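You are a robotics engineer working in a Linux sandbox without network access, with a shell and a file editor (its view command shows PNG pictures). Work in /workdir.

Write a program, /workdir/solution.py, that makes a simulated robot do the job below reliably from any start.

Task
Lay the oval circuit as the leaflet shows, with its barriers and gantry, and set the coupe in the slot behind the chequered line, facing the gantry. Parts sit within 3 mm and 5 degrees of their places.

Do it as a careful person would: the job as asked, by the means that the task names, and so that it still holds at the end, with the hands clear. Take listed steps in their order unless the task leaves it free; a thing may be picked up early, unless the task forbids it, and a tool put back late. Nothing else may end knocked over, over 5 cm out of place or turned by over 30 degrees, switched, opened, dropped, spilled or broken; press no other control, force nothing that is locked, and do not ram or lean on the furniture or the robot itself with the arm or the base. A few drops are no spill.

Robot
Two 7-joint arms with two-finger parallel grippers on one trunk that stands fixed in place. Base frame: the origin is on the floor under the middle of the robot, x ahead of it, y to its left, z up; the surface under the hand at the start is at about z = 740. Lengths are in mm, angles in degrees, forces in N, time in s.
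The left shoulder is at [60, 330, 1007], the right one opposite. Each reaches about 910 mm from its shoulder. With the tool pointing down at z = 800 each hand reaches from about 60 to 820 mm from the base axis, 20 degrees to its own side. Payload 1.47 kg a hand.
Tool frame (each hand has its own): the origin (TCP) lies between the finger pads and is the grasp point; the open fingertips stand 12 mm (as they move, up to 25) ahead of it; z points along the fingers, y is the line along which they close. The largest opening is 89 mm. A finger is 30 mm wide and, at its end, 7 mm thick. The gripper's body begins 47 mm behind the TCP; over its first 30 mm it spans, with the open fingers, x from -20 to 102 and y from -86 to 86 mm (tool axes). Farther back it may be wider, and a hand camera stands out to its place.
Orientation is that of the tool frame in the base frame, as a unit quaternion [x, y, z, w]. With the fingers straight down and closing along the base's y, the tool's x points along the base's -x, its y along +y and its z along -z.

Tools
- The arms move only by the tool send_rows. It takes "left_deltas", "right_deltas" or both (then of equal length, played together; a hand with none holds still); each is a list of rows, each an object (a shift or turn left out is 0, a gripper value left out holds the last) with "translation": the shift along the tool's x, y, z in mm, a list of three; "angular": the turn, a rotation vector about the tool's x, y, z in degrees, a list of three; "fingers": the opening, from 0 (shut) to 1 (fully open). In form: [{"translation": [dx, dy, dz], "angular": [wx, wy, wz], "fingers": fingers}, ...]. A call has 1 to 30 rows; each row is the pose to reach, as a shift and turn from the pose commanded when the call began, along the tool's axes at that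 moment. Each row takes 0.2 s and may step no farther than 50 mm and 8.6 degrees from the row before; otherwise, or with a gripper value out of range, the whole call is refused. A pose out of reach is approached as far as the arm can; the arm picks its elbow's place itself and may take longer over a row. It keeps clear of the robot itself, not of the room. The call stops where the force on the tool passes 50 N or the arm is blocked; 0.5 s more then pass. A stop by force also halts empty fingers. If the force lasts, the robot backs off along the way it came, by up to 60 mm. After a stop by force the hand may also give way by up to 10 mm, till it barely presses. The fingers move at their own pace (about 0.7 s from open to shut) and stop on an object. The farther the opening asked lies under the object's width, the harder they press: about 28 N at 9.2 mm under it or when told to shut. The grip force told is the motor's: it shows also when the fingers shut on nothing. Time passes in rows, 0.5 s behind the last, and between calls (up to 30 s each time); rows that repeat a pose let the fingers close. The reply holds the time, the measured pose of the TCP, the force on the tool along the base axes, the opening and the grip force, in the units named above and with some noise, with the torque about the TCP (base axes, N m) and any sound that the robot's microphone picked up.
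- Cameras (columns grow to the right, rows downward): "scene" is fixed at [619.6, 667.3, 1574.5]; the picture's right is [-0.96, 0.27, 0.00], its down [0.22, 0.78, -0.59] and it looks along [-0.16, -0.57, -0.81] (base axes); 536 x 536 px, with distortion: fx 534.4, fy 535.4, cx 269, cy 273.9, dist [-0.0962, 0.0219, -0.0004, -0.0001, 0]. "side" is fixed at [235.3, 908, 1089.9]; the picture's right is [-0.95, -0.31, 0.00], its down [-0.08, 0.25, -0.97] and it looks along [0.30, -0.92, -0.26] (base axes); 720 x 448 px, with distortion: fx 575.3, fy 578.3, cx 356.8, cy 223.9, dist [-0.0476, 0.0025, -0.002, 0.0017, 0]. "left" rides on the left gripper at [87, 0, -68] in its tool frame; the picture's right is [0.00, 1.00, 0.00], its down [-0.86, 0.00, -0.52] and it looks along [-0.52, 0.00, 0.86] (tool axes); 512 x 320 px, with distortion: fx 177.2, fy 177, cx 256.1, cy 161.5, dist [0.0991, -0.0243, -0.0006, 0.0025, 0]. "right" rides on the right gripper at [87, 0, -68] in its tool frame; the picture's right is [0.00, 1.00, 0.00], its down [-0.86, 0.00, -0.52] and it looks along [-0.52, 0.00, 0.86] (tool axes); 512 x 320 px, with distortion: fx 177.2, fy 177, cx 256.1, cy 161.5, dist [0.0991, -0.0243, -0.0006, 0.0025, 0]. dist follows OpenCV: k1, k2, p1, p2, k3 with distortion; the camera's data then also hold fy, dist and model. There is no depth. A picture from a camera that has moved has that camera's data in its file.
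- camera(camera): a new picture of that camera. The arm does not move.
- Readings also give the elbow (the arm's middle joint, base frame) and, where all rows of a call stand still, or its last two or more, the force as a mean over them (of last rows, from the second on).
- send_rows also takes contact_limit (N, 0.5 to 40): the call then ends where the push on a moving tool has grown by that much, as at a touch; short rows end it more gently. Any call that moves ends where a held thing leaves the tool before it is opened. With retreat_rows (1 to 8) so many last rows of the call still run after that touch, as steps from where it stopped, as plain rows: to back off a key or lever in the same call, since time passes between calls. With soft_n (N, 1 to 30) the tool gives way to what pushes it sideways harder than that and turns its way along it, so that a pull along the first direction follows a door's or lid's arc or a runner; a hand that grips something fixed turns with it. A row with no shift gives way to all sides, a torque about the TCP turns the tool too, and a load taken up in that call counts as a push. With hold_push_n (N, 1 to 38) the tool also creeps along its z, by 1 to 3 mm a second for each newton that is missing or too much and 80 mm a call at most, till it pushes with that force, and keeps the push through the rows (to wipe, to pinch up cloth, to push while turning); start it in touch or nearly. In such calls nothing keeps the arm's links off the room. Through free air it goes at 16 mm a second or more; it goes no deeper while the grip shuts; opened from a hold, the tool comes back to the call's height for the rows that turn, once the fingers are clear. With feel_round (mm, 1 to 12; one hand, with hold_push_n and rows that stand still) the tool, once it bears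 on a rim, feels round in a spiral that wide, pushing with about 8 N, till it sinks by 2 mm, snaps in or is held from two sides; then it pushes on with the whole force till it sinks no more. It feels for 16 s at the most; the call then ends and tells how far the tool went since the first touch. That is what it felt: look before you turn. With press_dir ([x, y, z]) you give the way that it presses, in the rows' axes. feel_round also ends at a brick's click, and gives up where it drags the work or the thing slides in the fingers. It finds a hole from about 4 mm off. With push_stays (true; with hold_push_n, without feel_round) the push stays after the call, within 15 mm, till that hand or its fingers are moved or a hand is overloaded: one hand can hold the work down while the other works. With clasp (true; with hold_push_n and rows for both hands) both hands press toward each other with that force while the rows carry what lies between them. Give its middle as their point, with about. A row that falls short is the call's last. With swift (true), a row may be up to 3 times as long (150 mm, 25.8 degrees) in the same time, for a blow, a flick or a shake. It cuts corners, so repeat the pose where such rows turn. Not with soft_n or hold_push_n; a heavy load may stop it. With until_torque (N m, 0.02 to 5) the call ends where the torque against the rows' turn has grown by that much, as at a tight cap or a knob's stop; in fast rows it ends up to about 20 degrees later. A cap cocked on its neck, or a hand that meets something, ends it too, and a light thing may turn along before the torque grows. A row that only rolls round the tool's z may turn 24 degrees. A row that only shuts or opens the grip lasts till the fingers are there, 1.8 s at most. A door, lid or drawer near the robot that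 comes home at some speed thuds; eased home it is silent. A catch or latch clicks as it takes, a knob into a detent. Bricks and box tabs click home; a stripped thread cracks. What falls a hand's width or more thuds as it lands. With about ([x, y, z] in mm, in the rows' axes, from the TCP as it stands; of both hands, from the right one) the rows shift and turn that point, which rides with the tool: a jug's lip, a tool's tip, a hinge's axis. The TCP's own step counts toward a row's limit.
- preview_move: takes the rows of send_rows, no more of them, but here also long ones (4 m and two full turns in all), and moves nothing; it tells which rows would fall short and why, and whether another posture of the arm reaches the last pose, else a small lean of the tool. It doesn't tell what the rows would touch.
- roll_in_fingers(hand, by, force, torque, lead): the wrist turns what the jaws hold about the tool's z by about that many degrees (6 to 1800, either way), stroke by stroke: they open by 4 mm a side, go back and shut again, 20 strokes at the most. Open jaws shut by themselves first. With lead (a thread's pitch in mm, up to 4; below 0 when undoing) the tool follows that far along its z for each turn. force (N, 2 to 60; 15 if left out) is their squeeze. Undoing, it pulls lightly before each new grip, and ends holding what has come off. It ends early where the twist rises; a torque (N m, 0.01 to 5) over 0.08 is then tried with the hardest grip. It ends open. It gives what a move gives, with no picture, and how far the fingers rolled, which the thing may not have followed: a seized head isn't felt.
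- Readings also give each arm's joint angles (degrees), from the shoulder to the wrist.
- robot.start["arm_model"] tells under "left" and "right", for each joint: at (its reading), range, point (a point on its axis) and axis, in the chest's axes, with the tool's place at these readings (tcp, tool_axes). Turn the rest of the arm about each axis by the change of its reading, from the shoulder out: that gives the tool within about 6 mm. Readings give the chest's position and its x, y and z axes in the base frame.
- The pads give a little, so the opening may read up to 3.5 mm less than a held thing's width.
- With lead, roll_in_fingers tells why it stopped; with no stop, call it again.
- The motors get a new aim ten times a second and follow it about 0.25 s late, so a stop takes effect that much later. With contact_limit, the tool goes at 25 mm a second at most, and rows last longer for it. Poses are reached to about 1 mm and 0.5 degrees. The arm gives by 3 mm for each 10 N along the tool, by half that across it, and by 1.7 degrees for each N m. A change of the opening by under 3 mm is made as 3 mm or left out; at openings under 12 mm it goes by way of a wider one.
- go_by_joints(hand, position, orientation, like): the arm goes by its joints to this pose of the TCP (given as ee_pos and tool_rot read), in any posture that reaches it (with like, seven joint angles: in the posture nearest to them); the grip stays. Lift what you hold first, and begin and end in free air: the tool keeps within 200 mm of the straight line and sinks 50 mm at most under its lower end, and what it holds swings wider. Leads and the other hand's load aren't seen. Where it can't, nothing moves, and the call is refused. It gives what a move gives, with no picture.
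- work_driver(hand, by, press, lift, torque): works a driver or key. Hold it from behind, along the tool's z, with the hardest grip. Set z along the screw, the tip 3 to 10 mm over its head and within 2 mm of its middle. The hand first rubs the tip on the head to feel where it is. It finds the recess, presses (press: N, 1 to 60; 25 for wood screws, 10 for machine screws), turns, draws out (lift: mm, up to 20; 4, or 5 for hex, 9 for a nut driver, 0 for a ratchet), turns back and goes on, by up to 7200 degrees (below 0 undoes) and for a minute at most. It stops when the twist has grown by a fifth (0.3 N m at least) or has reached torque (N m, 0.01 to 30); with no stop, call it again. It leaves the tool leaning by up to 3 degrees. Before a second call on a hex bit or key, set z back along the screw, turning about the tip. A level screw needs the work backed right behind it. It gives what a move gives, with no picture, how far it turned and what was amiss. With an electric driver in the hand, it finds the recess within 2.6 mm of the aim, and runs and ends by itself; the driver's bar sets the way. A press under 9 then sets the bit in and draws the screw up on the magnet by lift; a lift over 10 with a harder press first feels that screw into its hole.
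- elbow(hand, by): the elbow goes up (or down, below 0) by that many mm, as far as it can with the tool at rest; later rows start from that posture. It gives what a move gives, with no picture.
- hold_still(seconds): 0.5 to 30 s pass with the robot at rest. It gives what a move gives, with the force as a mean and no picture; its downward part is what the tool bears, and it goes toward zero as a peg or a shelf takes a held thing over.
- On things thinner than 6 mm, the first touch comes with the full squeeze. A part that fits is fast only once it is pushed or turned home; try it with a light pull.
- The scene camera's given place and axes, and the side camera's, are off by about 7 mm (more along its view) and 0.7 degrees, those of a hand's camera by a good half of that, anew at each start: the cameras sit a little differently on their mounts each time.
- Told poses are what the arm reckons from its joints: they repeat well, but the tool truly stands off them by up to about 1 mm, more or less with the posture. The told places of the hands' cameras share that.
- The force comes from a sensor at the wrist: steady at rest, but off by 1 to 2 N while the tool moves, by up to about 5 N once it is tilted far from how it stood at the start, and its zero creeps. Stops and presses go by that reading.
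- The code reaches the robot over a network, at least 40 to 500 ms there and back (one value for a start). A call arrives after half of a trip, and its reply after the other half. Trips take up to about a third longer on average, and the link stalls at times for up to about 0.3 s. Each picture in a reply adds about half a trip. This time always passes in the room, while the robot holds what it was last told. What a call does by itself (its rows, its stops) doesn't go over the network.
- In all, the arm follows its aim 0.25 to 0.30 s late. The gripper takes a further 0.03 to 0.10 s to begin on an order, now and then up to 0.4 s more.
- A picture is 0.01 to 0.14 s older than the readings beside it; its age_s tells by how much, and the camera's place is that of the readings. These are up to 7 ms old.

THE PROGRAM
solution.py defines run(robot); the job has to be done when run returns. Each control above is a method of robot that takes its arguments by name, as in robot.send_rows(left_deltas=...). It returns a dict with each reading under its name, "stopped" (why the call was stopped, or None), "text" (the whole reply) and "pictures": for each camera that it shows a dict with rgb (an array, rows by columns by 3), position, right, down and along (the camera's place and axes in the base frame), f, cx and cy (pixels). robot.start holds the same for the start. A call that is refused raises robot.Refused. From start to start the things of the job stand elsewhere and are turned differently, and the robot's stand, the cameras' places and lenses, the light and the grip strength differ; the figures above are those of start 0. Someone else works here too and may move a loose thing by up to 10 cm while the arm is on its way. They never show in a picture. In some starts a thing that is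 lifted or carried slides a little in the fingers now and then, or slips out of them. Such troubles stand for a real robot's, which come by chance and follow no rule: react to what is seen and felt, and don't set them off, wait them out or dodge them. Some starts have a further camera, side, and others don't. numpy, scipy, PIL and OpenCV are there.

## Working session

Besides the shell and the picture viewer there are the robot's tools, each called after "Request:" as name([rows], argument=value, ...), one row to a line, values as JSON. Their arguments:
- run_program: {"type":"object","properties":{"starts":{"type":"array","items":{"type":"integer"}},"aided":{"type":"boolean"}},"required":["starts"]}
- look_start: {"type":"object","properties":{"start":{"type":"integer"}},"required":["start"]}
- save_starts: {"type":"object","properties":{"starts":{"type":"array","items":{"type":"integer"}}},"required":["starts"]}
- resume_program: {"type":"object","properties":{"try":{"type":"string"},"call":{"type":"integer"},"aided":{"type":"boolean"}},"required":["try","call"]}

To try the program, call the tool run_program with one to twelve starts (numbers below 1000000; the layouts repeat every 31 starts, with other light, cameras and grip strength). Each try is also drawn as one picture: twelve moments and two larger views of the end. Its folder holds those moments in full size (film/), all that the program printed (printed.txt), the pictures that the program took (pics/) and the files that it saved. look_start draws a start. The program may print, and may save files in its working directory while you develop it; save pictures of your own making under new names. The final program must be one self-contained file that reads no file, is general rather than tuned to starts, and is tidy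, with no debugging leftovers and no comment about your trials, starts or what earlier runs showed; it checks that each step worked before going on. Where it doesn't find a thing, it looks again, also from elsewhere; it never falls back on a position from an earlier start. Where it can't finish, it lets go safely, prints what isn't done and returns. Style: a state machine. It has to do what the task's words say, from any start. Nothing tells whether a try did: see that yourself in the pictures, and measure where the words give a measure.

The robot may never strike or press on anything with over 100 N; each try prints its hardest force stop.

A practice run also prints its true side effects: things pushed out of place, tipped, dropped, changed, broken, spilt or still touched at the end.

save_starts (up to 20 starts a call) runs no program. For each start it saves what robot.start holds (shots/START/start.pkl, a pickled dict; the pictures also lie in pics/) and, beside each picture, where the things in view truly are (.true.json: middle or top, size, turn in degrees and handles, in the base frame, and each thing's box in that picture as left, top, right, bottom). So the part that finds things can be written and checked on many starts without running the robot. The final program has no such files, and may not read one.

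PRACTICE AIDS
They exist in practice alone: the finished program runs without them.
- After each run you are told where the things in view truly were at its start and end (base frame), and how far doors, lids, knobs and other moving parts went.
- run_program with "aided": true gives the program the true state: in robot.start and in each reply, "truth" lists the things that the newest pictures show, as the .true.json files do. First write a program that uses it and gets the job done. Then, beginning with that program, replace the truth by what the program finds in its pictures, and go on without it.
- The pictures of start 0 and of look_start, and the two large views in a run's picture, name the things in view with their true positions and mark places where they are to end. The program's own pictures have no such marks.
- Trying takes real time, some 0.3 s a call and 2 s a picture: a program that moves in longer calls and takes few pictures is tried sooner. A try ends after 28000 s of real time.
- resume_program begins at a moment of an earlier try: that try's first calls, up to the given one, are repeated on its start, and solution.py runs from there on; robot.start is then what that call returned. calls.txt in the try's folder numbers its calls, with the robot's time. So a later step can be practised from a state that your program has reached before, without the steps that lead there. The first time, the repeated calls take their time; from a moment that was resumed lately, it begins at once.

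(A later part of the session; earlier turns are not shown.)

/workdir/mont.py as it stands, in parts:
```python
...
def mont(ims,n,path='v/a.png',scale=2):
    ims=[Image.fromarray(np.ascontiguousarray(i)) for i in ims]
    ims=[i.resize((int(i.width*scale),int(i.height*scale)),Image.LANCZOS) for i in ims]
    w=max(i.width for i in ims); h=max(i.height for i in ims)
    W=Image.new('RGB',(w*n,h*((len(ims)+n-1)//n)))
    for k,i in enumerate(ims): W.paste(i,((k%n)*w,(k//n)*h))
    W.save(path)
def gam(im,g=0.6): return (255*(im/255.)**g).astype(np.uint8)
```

View /workdir/v/a.png

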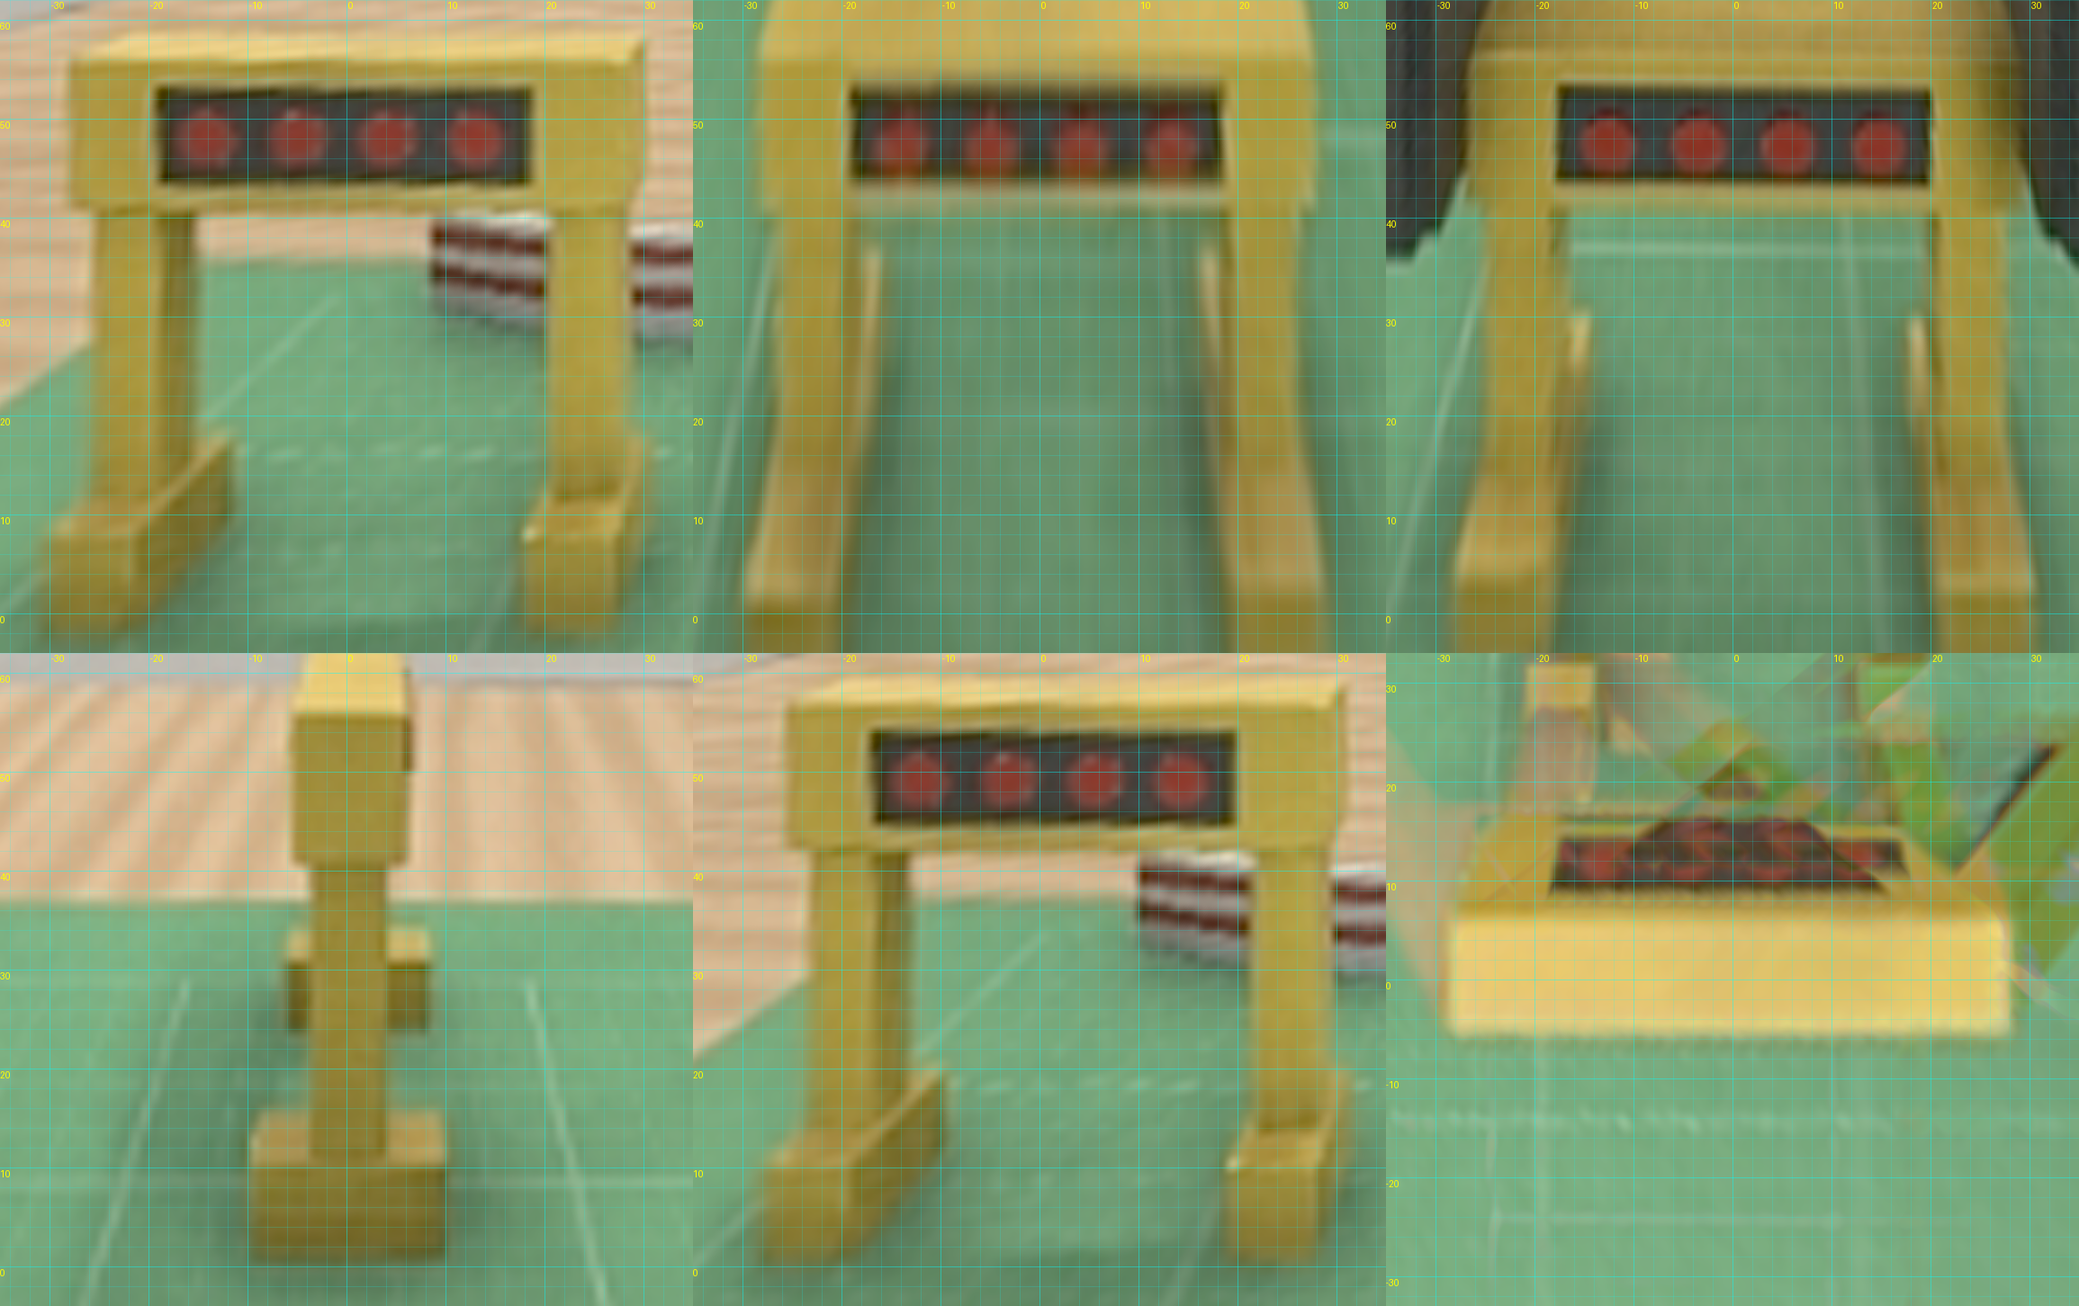

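```bash
cd /workdir; ls; echo; cat geo.py; echo ------; cat cal.py; echo ------; cat kin.py; echo ------; cat base_explore.py; echo -----; cat base2.py; echo -----; cat tab.py mont.py ruler.py
```

```text
base2.py
base_explore.py
cal.py
cal5.pkl
cal7.pkl
cal7.py
geo.py
kin.py
mont.py
pics
ruler.py
runs
shots
solution.py
start0
tab.py
v

import numpy as np, cv2, pickle
from PIL import Image
def project(p,X):
    X=np.asarray(X,float); d=X-np.asarray(p['position'])
    z=d@np.asarray(p['along']); x=d@np.asarray(p['right'])/z; y=d@np.asarray(p['down'])/z
    k1,k2,p1,p2,k3=p.get('dist',[0]*5); r2=x*x+y*y; f=1+r2*(k1+r2*(k2+r2*k3))
    u=p['f']*(x*f+2*p1*x*y+p2*(r2+2*x*x))+p['cx']; v=p.get('fy',p['f'])*(y*f+p1*(r2+2*y*y)+2*p2*x*y)+p['cy']
    bad=(z<=0)|(r2>3.2)
    return np.stack([np.where(bad,-1e4,u),np.where(bad,-1e4,v)],-1)
def rays(p,uv):
    K=np.array([[p['f'],0,p['cx']],[0,p.get('fy',p['f']),p['cy']],[0,0,1]])
    n=cv2.undistortPointsIter(np.asarray(uv,float).reshape(-1,1,2),K,np.asarray(p['dist'],float),None,None,(3,50,1e-9)).reshape(-1,2)
    return n[:,:1]*np.asarray(p['right'])+n[:,1:]*np.asarray(p['down'])+np.asarray(p['along'])
def onplane(p,uv,z):
    d=rays(p,uv); c=np.asarray(p['position']); return c+d*((z-c[2])/d[:,2:])
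def rect(p,o,a,b,w,h,s):
    """origin o, axis a to the right, b downward, w x h mm, s px/mm"""
    i,j=np.meshgrid((np.arange(int(w*s))+.5)/s,(np.arange(int(h*s))+.5)/s)
    X=np.asarray(o)+i[...,None]*np.asarray(a)+j[...,None]*np.asarray(b)
    uv=project(p,X).astype(np.float32)
    return cv2.remap(p['rgb'],uv[...,0],uv[...,1],cv2.INTER_CUBIC)
------
import numpy as np, cv2, pickle
from scipy.spatial.transform import Rotation as Rot
from scipy.ndimage import map_coordinates, gaussian_filter1d
from geo import *
np.set_printoptions(precision=2,suppress=True,linewidth=160)
def corrected(p,d):
    """d: 6-vector in camera axes (mm, deg)"""
    q=dict(p); B=np.array([p['right'],p['down'],p['along']]).T
    B=Rot.from_matrix(B).as_matrix()
    q['position']=np.array(p['position'])+B@d[:3]
    B=B@Rot.from_rotvec(d[3:],degrees=True).as_matrix()
    q['right'],q['down'],q['along']=B.T
    return q
def gridpts(b):
    X=[];T=[]
    for x in range(-150,151,50):
        for y in np.arange(-397.5,400,5):
            if abs((y+25)%50-25)>4: X.append([x,y,0]);T.append([0,1,0])
    for y in range(-400,401,50):
        for x in np.arange(-147.5,150,5):
            if abs((x+25)%50-25)>4: X.append([x,y,0]);T.append([1,0,0])
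    return np.array(X,float)+b,np.array(T,float)
def measure(p,X,T,rng):
    rgb=p['rgb'].astype(np.float32); sm=cv2.GaussianBlur(rgb,(0,0),1.5)
    green=(sm[...,1]>1.15*sm[...,0])&(sm[...,1]>1.15*sm[...,2])&(sm[...,1]>40)
    green=cv2.erode(green.astype(np.uint8),np.ones((7,7),np.uint8))
    L=np.log(rgb.mean(2)+5)
    u=project(p,X); t=project(p,X+T)-u; sc=np.linalg.norm(t,axis=1)
    h,w=L.shape; ok=(u[:,0]>8)&(u[:,0]<w-9)&(u[:,1]>8)&(u[:,1]<h-9)&(np.linalg.norm(X-p['position'],axis=1)<330)&(sc>0.2)
    idx=np.where(ok)[0]; idx=idx[green[u[idx,1].astype(int),u[idx,0].astype(int)]>0]
    u=u[idx]; t=t[idx]; n=np.stack([-t[:,1],t[:,0]],1)/sc[idx,None]
    s=np.arange(-rng-4,rng+4.01,0.25); a=np.array([-2,-1,0,1,2.])
    P=u[:,None,None]+s[None,:,None,None]*n[:,None,None]+a[None,None,:,None]*t[:,None,None]
    pr=map_coordinates(L,[P[...,1],P[...,0]],order=1,mode='nearest').mean(2)
    r=-gaussian_filter1d(pr,4.5,axis=1,order=2)[:,16:-16]; s=s[16:-16]
    k=r.argmax(1); good=(k>0)&(k<len(s)-1); k=np.clip(k,1,len(s)-2); i=np.arange(len(k))
    off=s[k]+0.25*0.5*(r[i,k-1]-r[i,k+1])/(r[i,k-1]-2*r[i,k]+r[i,k+1]-1e-12)
    good&=r[i,k]>0.3*np.median(r[i,k])
    return X[idx][good],(u+off[:,None]*n)[good],n[good]
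def pnp(p,b,d0=np.zeros(6)):
    X0,T0=gridpts(b); d=d0.copy()
    for rng in (12,6,3,1.5,1.5):
        X,m,n=measure(corrected(p,d),X0,T0,rng)
        f=lambda d:((project(corrected(p,d),X)-m)*n).sum(1)
        for it in range(6):
            r=f(d); J=np.stack([(f(d+e*0.01)-r)/0.01 for e in np.eye(6)],1)
            sg=max(1.48*np.median(abs(r)),0.05); w=1/(1+(r/(2*sg))**2)
            H=J.T@(J*w[:,None])+np.eye(6)*1e-3; d-=np.linalg.solve(H,J.T@(w*r))
    return d,sg,len(r),np.sqrt(np.diag(np.linalg.inv(H)))*sg
if __name__=='__main__':
    S=pickle.load(open('runs/005_start5/shots.pkl','rb')); out=[]
    d0=pnp(S[15],[490,75,746])[0]
    for k,p in enumerate(S):
        if p['tag']=='leaf': continue
        d,sg,n,sd=pnp(p,[490,75,746],d0); print(k,p['tag'],d,round(sg,2),n,sd)
        out.append(dict(corrected(p,d),k=k))
    pickle.dump(out,open('cal5.pkl','wb'))
------
import numpy as np
from scipy.spatial.transform import Rotation as Rot
def rodr(k,a):
    K=np.array([[0,-k[2],k[1]],[k[2],0,-k[0]],[-k[1],k[0],0]])
    return np.eye(3)+np.sin(a)*K+(1-np.cos(a))*K@K
class Kin:
    def __init__(s,start,name):
        m=start['arm_model'][name]
        C=np.array(start['chest axes']).T; o=np.array(start['chest position'])
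        s.at=np.array(m['at']); s.lim=np.array(m['range'])
        s.pt=np.array(m['point'])@C.T+o; a=np.array(m['axis'])@C.T; s.ax=a/np.linalg.norm(a,axis=1)[:,None]
        s.tcp=C@m['tcp']+o; s.R0=Rot.from_matrix(C@np.array(m['tool_axes']).T).as_matrix()
    def fk(s,q):
        R=np.eye(3); t=np.zeros(3); P=[];A=[]
        for k,p,a in zip(s.ax,s.pt,np.radians(np.array(q)-s.at)):
            P.append(R@p+t); A.append(R@k)
            Q=rodr(k,a); t=t+R@(p-Q@p); R=R@Q
        return R@s.tcp+t,R@s.R0,np.array(P),np.array(A)
    def jac(s,q):
        p,R,P,A=s.fk(q)
        return np.vstack([np.cross(A,p-P).T,A.T])
    def ik(s,p,R,q0,j3=0):
        q=np.array(q0,float); q[2]=j3; free=[0,1,3,4,5,6]
        for _ in range(60):
            pp,RR,P,A=s.fk(q)
            e=np.r_[(p-pp)/300,Rot.from_matrix(R@RR.T).as_rotvec()]
            if np.abs(e).max()<1e-4: return q
            J=np.vstack([np.cross(A,pp-P).T/300,A.T])[:,free]
            d=J.T@np.linalg.solve(J@J.T+1e-3*np.eye(6),e)
            q[free]+=np.degrees(d*min(1,0.4/np.abs(d).max()))
        return None
------
import numpy as np, pickle, time
from scipy.spatial.transform import Rotation as Rot
DOWN = Rot.from_quat([0,1,0,0]).as_matrix()
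def rz(a): return Rot.from_euler('z',a,degrees=True).as_matrix()
def ry(a): return Rot.from_euler('y',a,degrees=True).as_matrix()
def rx(a): return Rot.from_euler('x',a,degrees=True).as_matrix()
class Arm:
    def __init__(s,robot,name):
        s.robot,s.name=robot,name
        s.take(robot.start); s.p,s.R=s.mp.copy(),s.mR.copy()
    def take(s,r):
        s.r=r
        s.mp=np.array(r[s.name+'_ee_pos'],float); s.mR=Rot.from_quat(r[s.name+'_tool_rot']).as_matrix()
    def move(s,p,R=None,fingers=None,step=40,hold=0,**kw):
        p=np.array(p,float); R=s.R if R is None else R
        while True:
            d=s.R.T@(p-s.p); w=Rot.from_matrix(s.R.T@R).as_rotvec(degrees=True)
            n=max(1,int(np.ceil(max(np.linalg.norm(d)/step,np.linalg.norm(w)/8))))
            m=min(n,30-hold)
            rows=[dict(translation=(d*(i+1)/n).tolist(),angular=(w*(i+1)/n).tolist()) for i in range(m)]
            if m==n: rows+= [dict(rows[-1]) for _ in range(hold)]
            if fingers is not None:
                for r in rows: r['fingers']=fingers
            r=s.robot.send_rows(**{s.name+'_deltas':rows},**kw)
            s.take(r)
            if r['stopped']:
                print('STOP',r['stopped']); s.p,s.R=s.mp.copy(),s.mR.copy(); return r
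            s.p=s.p+s.R@d*m/n; s.R=s.R@Rot.from_rotvec(w*m/n,degrees=True).as_matrix()
            if np.linalg.norm(s.p-s.mp)>4:
                print('SHORT',r['text'].split('chest axes')[1]); s.p,s.R=s.mp.copy(),s.mR.copy(); return r
            if m==n: break
        print(s.name,'at',s.mp,'err',np.round(s.mp-s.p,2),np.round(Rot.from_matrix(s.mR@s.R.T).as_rotvec(degrees=True),2),'t',r['t'],r[s.name+'_joint angles'])
        return r
    def cam_to(s,c,R,**kw):
        return s.move(np.array(c)-R@np.array([87,0,-68.]),R,**kw)
SHOTS=[]
def shot(robot,name,tag):
    r=robot.camera(camera=name)
    p=dict(r['pictures'][name]); p['tag']=tag; p['cam']=name
    p['read']={k:v for k,v in r.items() if k not in('pictures','text')}
    SHOTS.append(p); return p
def dump(): pickle.dump(SHOTS,open('shots.pkl','wb'))
-----
np.set_printoptions(precision=1,suppress=True)
def nat(K,p,R):
    az=np.degrees(np.arctan2(p[1]-K.pt[0][1],p[0]-60))*K.ax[0][2]
    for j7 in (0,120,-120):
        q=K.ik(np.array(p,float),R,[az,25,0,110,0,45,j7])
        if q is not None and abs(q[4])<100 and abs(q[0])<120:
            q[6]=(q[6]+180)%360-180; return q
def gj(robot,A,p,R):
    q=nat(A.K,p,R)
    if q is None: print('NOIK',p); return False
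    try: r=robot.go_by_joints(hand=A.name,position=list(map(float,p)),orientation=Rot.from_matrix(R).as_quat().tolist(),like=q.tolist())
    except robot.Refused as e: print('REFUSED',e); return False
    A.take(r); A.p,A.R=np.array(p,float),R
    print('GJ',A.name,A.mp,'want',q,'got',r[A.name+'_joint angles'],'t',r['t'],r['stopped']); return True
def tip(w): return 12+np.sqrt(55**2-(w/2-9)**2)-42.04
def look(robot,L,target,dist,yaw,tilt,tag,up=0):
    R=rz(yaw)@ry(31.1-tilt)@DOWN
    along=R@np.array([-0.517,0,0.856])
    p=np.array(target)-along*dist-R@np.array([87,0,-68.])
    if up: L.move(L.p+[0,0,up])
    if gj(robot,L,p+[0,0,up],R):
        if up: L.move(p)
        shot(robot,L.name,tag)
def arms(robot):
    L=Arm(robot,'left'); Rr=Arm(robot,'right')
    L.K=Kin(robot.start,'left'); Rr.K=Kin(robot.start,'right'); return L,Rr
-----
import json,glob,pickle,sys
import numpy as np
def things(k):
    out={}
    for f in glob.glob(f'shots/{k}/pics/*.true.json'):
        for t in json.load(open(f))['things']:
            out[(t['name'],tuple(t['centre']))]=t
    return list(out.values())
if __name__=='__main__':
  for k in list(range(33))+[62,93,124]:
    T=things(k)
    s=pickle.load(open(f'shots/{k}/start.pkl','rb'))
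    b=[t for t in T if t['name'].startswith('circuit')][0]
    tt=[t for t in T if t['name'].startswith('term')]
    print(k,len(T),'board',b['centre'],b['yaw'],'term',[(t['centre'],t['yaw']) for t in tt],len(s['pictures']), [ (t['name'][:7],t['tilt']) for t in T if t['tilt']], sorted(set(t['name'] for t in T)-{'curved track piece','crash barrier','short track piece','start gantry','racing coupe','circuit work board','terminal track'}))
from geo import *
import sys
def mont(ims,n,path='v/a.png',scale=2):
    ims=[Image.fromarray(np.ascontiguousarray(i)) for i in ims]
    ims=[i.resize((int(i.width*scale),int(i.height*scale)),Image.LANCZOS) for i in ims]
    w=max(i.width for i in ims); h=max(i.height for i in ims)
    W=Image.new('RGB',(w*n,h*((len(ims)+n-1)//n)))
    for k,i in enumerate(ims): W.paste(i,((k%n)*w,(k//n)*h))
    W.save(path)
def gam(im,g=0.6): return (255*(im/255.)**g).astype(np.uint8)
from mont import *
from PIL import ImageDraw
def rule(im,x0,y0,s,step=5,lab=10):
    """im: x to the right from x0, y up from top y0"""
    im=Image.fromarray(np.ascontiguousarray(im)); d=ImageDraw.Draw(im,'RGBA')
    w,h=im.size
    for x in np.arange(np.ceil(x0/step)*step,x0+w/s,step):
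        d.line([((x-x0)*s,0),((x-x0)*s,h)],fill=(0,255,255,110 if x%lab==0 else 45))
        if x%lab==0: d.text(((x-x0)*s+2,0),'%g'%x,fill='yellow')
    for y in np.arange(np.floor(y0/step)*step,y0-h/s,-step):
        d.line([(0,(y0-y)*s),(w,(y0-y)*s)],fill=(0,255,255,110 if y%lab==0 else 45))
        if y%lab==0: d.text((0,(y0-y)*s+1),'%g'%y,fill='yellow')
    return np.array(im)
def top(views,o,yaw,x0,x1,y0,y1,z,s,how='mean'):
    a=np.array([np.cos(np.radians(yaw)),np.sin(np.radians(yaw)),0]); b=np.array([-a[1],a[0],0])
    ims=[rect(p,np.array([o[0],o[1],z])+a*x0+b*y1,a,-b,x1-x0,y1-y0,s).astype(float) for p in views]
    return (np.median(ims,0) if how=='median' else np.mean(ims,0)).astype(np.uint8)
```

View /workdir/start0/pics/000_scene.png

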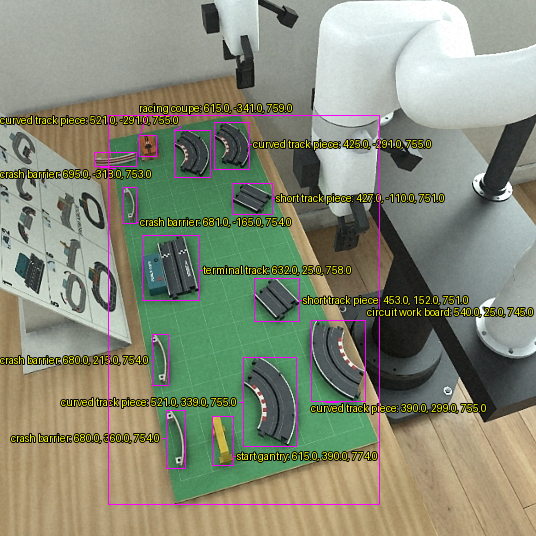

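```bash
cd /workdir; python -c "
from mont import *
S=pickle.load(open('runs/005_start5/shots.pkl','rb'))
mont([gam(S[i]['rgb'],0.8) for i in range(9)],3,scale=1.2)
S=pickle.load(open('cal7.pkl','rb'))
print(len(S),[ (i,s['tag']) for i,s in enumerate(S)])
mont([gam(S[i]['rgb'],0.8) for i in range(10)],3,path='v/b.png',scale=1.2)
"; cat shots/0/pics/000_scene.true.json | head -c 3000
```

```text
51 [(0, 'coupe'), (1, 'coupe'), (2, 'coupe'), (3, 'coupe'), (4, 'coupe'), (5, 'coupe'), (6, 'coupe'), (7, 'coupe'), (8, 'coupe'), (9, 'coupe'), (10, 'barrier'), (11, 'gantry'), (12, 'gantry'), (13, 'gantry'), (14, 'gantry'), (15, 'gantry'), (16, 'curve_above'), (17, 'curve_round'), (18, 'curve_gripped'), (19, 'curve_lifted'), (20, 'curve_hover'), (21, 'curve_down'), (22, 'curve_open'), (23, 'curve_after'), (24, 'barrier_above'), (25, 'barrier_round'), (26, 'barrier_gripped'), (27, 'barrier_lifted'), (28, 'barrier_hover'), (29, 'barrier_down'), (30, 'barrier_open'), (31, 'barrier_after'), (32, 'coupe_above'), (33, 'coupe_round'), (34, 'coupe_gripped'), (35, 'coupe_lifted'), (36, 'coupe_side'), (37, 'coupe_side'), (38, 'coupe_hover'), (39, 'coupe_down'), (40, 'coupe_open'), (41, 'coupe_after'), (42, 'gantry_above'), (43, 'gantry_round'), (44, 'gantry_gripped'), (45, 'gantry_lifted'), (46, 'gantry_side'), (47, 'gantry_hover'), (48, 'gantry_down'), (49, 'gantry_open'), (50, 'gantry_after')]
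{"time_s": 0.0, "things": [{"name": "curved track piece", "centre": [425.0, -291.0, 755.0], "size": [161.0, 73.0, 18.0], "yaw": -90.0, "tilt": 0, "foot_top_z": [746.0, 764.0], "box": [214, 122, 249, 169]}, {"name": "crash barrier", "centre": [681.0, -165.0, 754.0], "size": [94.0, 17.0, 16.0], "yaw": -90.0, "tilt": 0, "foot_top_z": [746.0, 762.0], "box": [123, 187, 136, 223]}, {"name": "curved track piece", "centre": [390.0, 299.0, 755.0], "size": [161.0, 73.0, 18.0], "yaw": 94.0, "tilt": 0, "foot_top_z": [746.0, 764.0], "box": [311, 320, 365, 401]}, {"name": "crash barrier", "centre": [680.0, 215.0, 754.0], "size": [94.0, 17.0, 16.0], "yaw": -90.0, "tilt": 0, "foot_top_z": [746.0, 762.0], "box": [152, 334, 168, 385]}, {"name": "curved track piece", "centre": [521.0, -291.0, 755.0], "size": [161.0, 73.0, 18.0], "yaw": -90.0, "tilt": 0, "foot_top_z": [746.0, 764.0], "box": [174, 130, 210, 177]}, {"name": "crash barrier", "centre": [695.0, -318.0, 753.0], "size": [94.0, 17.0, 16.0], "yaw": 170.0, "tilt": 14, "foot_top_z": [740.0, 767.0], "box": [94, 152, 136, 166]}, {"name": "curved track piece", "centre": [521.0, 339.0, 755.0], "size": [161.0, 73.0, 18.0], "yaw": -90.0, "tilt": 0, "foot_top_z": [746.0, 764.0], "box": [243, 357, 296, 446]}, {"name": "crash barrier", "centre": [680.0, 360.0, 754.0], "size": [94.0, 17.0, 16.0], "yaw": -90.0, "tilt": 0, "foot_top_z": [746.0, 762.0], "box": [166, 410, 185, 468]}, {"name": "short track piece", "centre": [453.0, 152.0, 751.0], "size": [79.0, 56.0, 10.0], "yaw": 112.0, "tilt": 0, "foot_top_z": [746.0, 756.0], "box": [254, 278, 299, 321]}, {"name": "short track piece", "centre": [427.0, -110.0, 751.0], "size": [79.0, 56.0, 10.0], "yaw": -50.0, "tilt": 0, "foot_top_z": [746.0, 756.0], "box": [232, 183, 272, 214]}, {"name": "start gantry",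 "centre": [615.0, 390.0, 774.0], "size": [20.0, 57.0, 56.0], "yaw": 0.0, "tilt": 0, "foot_top_z": [746.0, 802.0], "box": [212, 416, 233, 465]}, {"name": "racing coupe", "centre": [615.0, -341.0, 759.0], "size": [71.0, 33.0, 22.0], "yaw": -90.0, "tilt": 0, "foot_top_z": [748.0, 770.0], "box": [139, 135, 156, 156]}, {"name": "circuit work board", "centre": [540.0, 25.0, 745.0], "size": [860.0, 330.0, 11.0], "yaw": -90.0, "tilt": 0, "foot_top_z": [740.0, 751.0], "box": [108, 115, 379, 504]}, {"name": "terminal track", "centre": [632.0, 25.0, 758.0], "size": [144.0, 90.0, 24.0], "yaw": -90.0, "tilt": 0, "foot_top_z": [746.0, 770.0], "box": [142, 235, 199, 300]}]}
```

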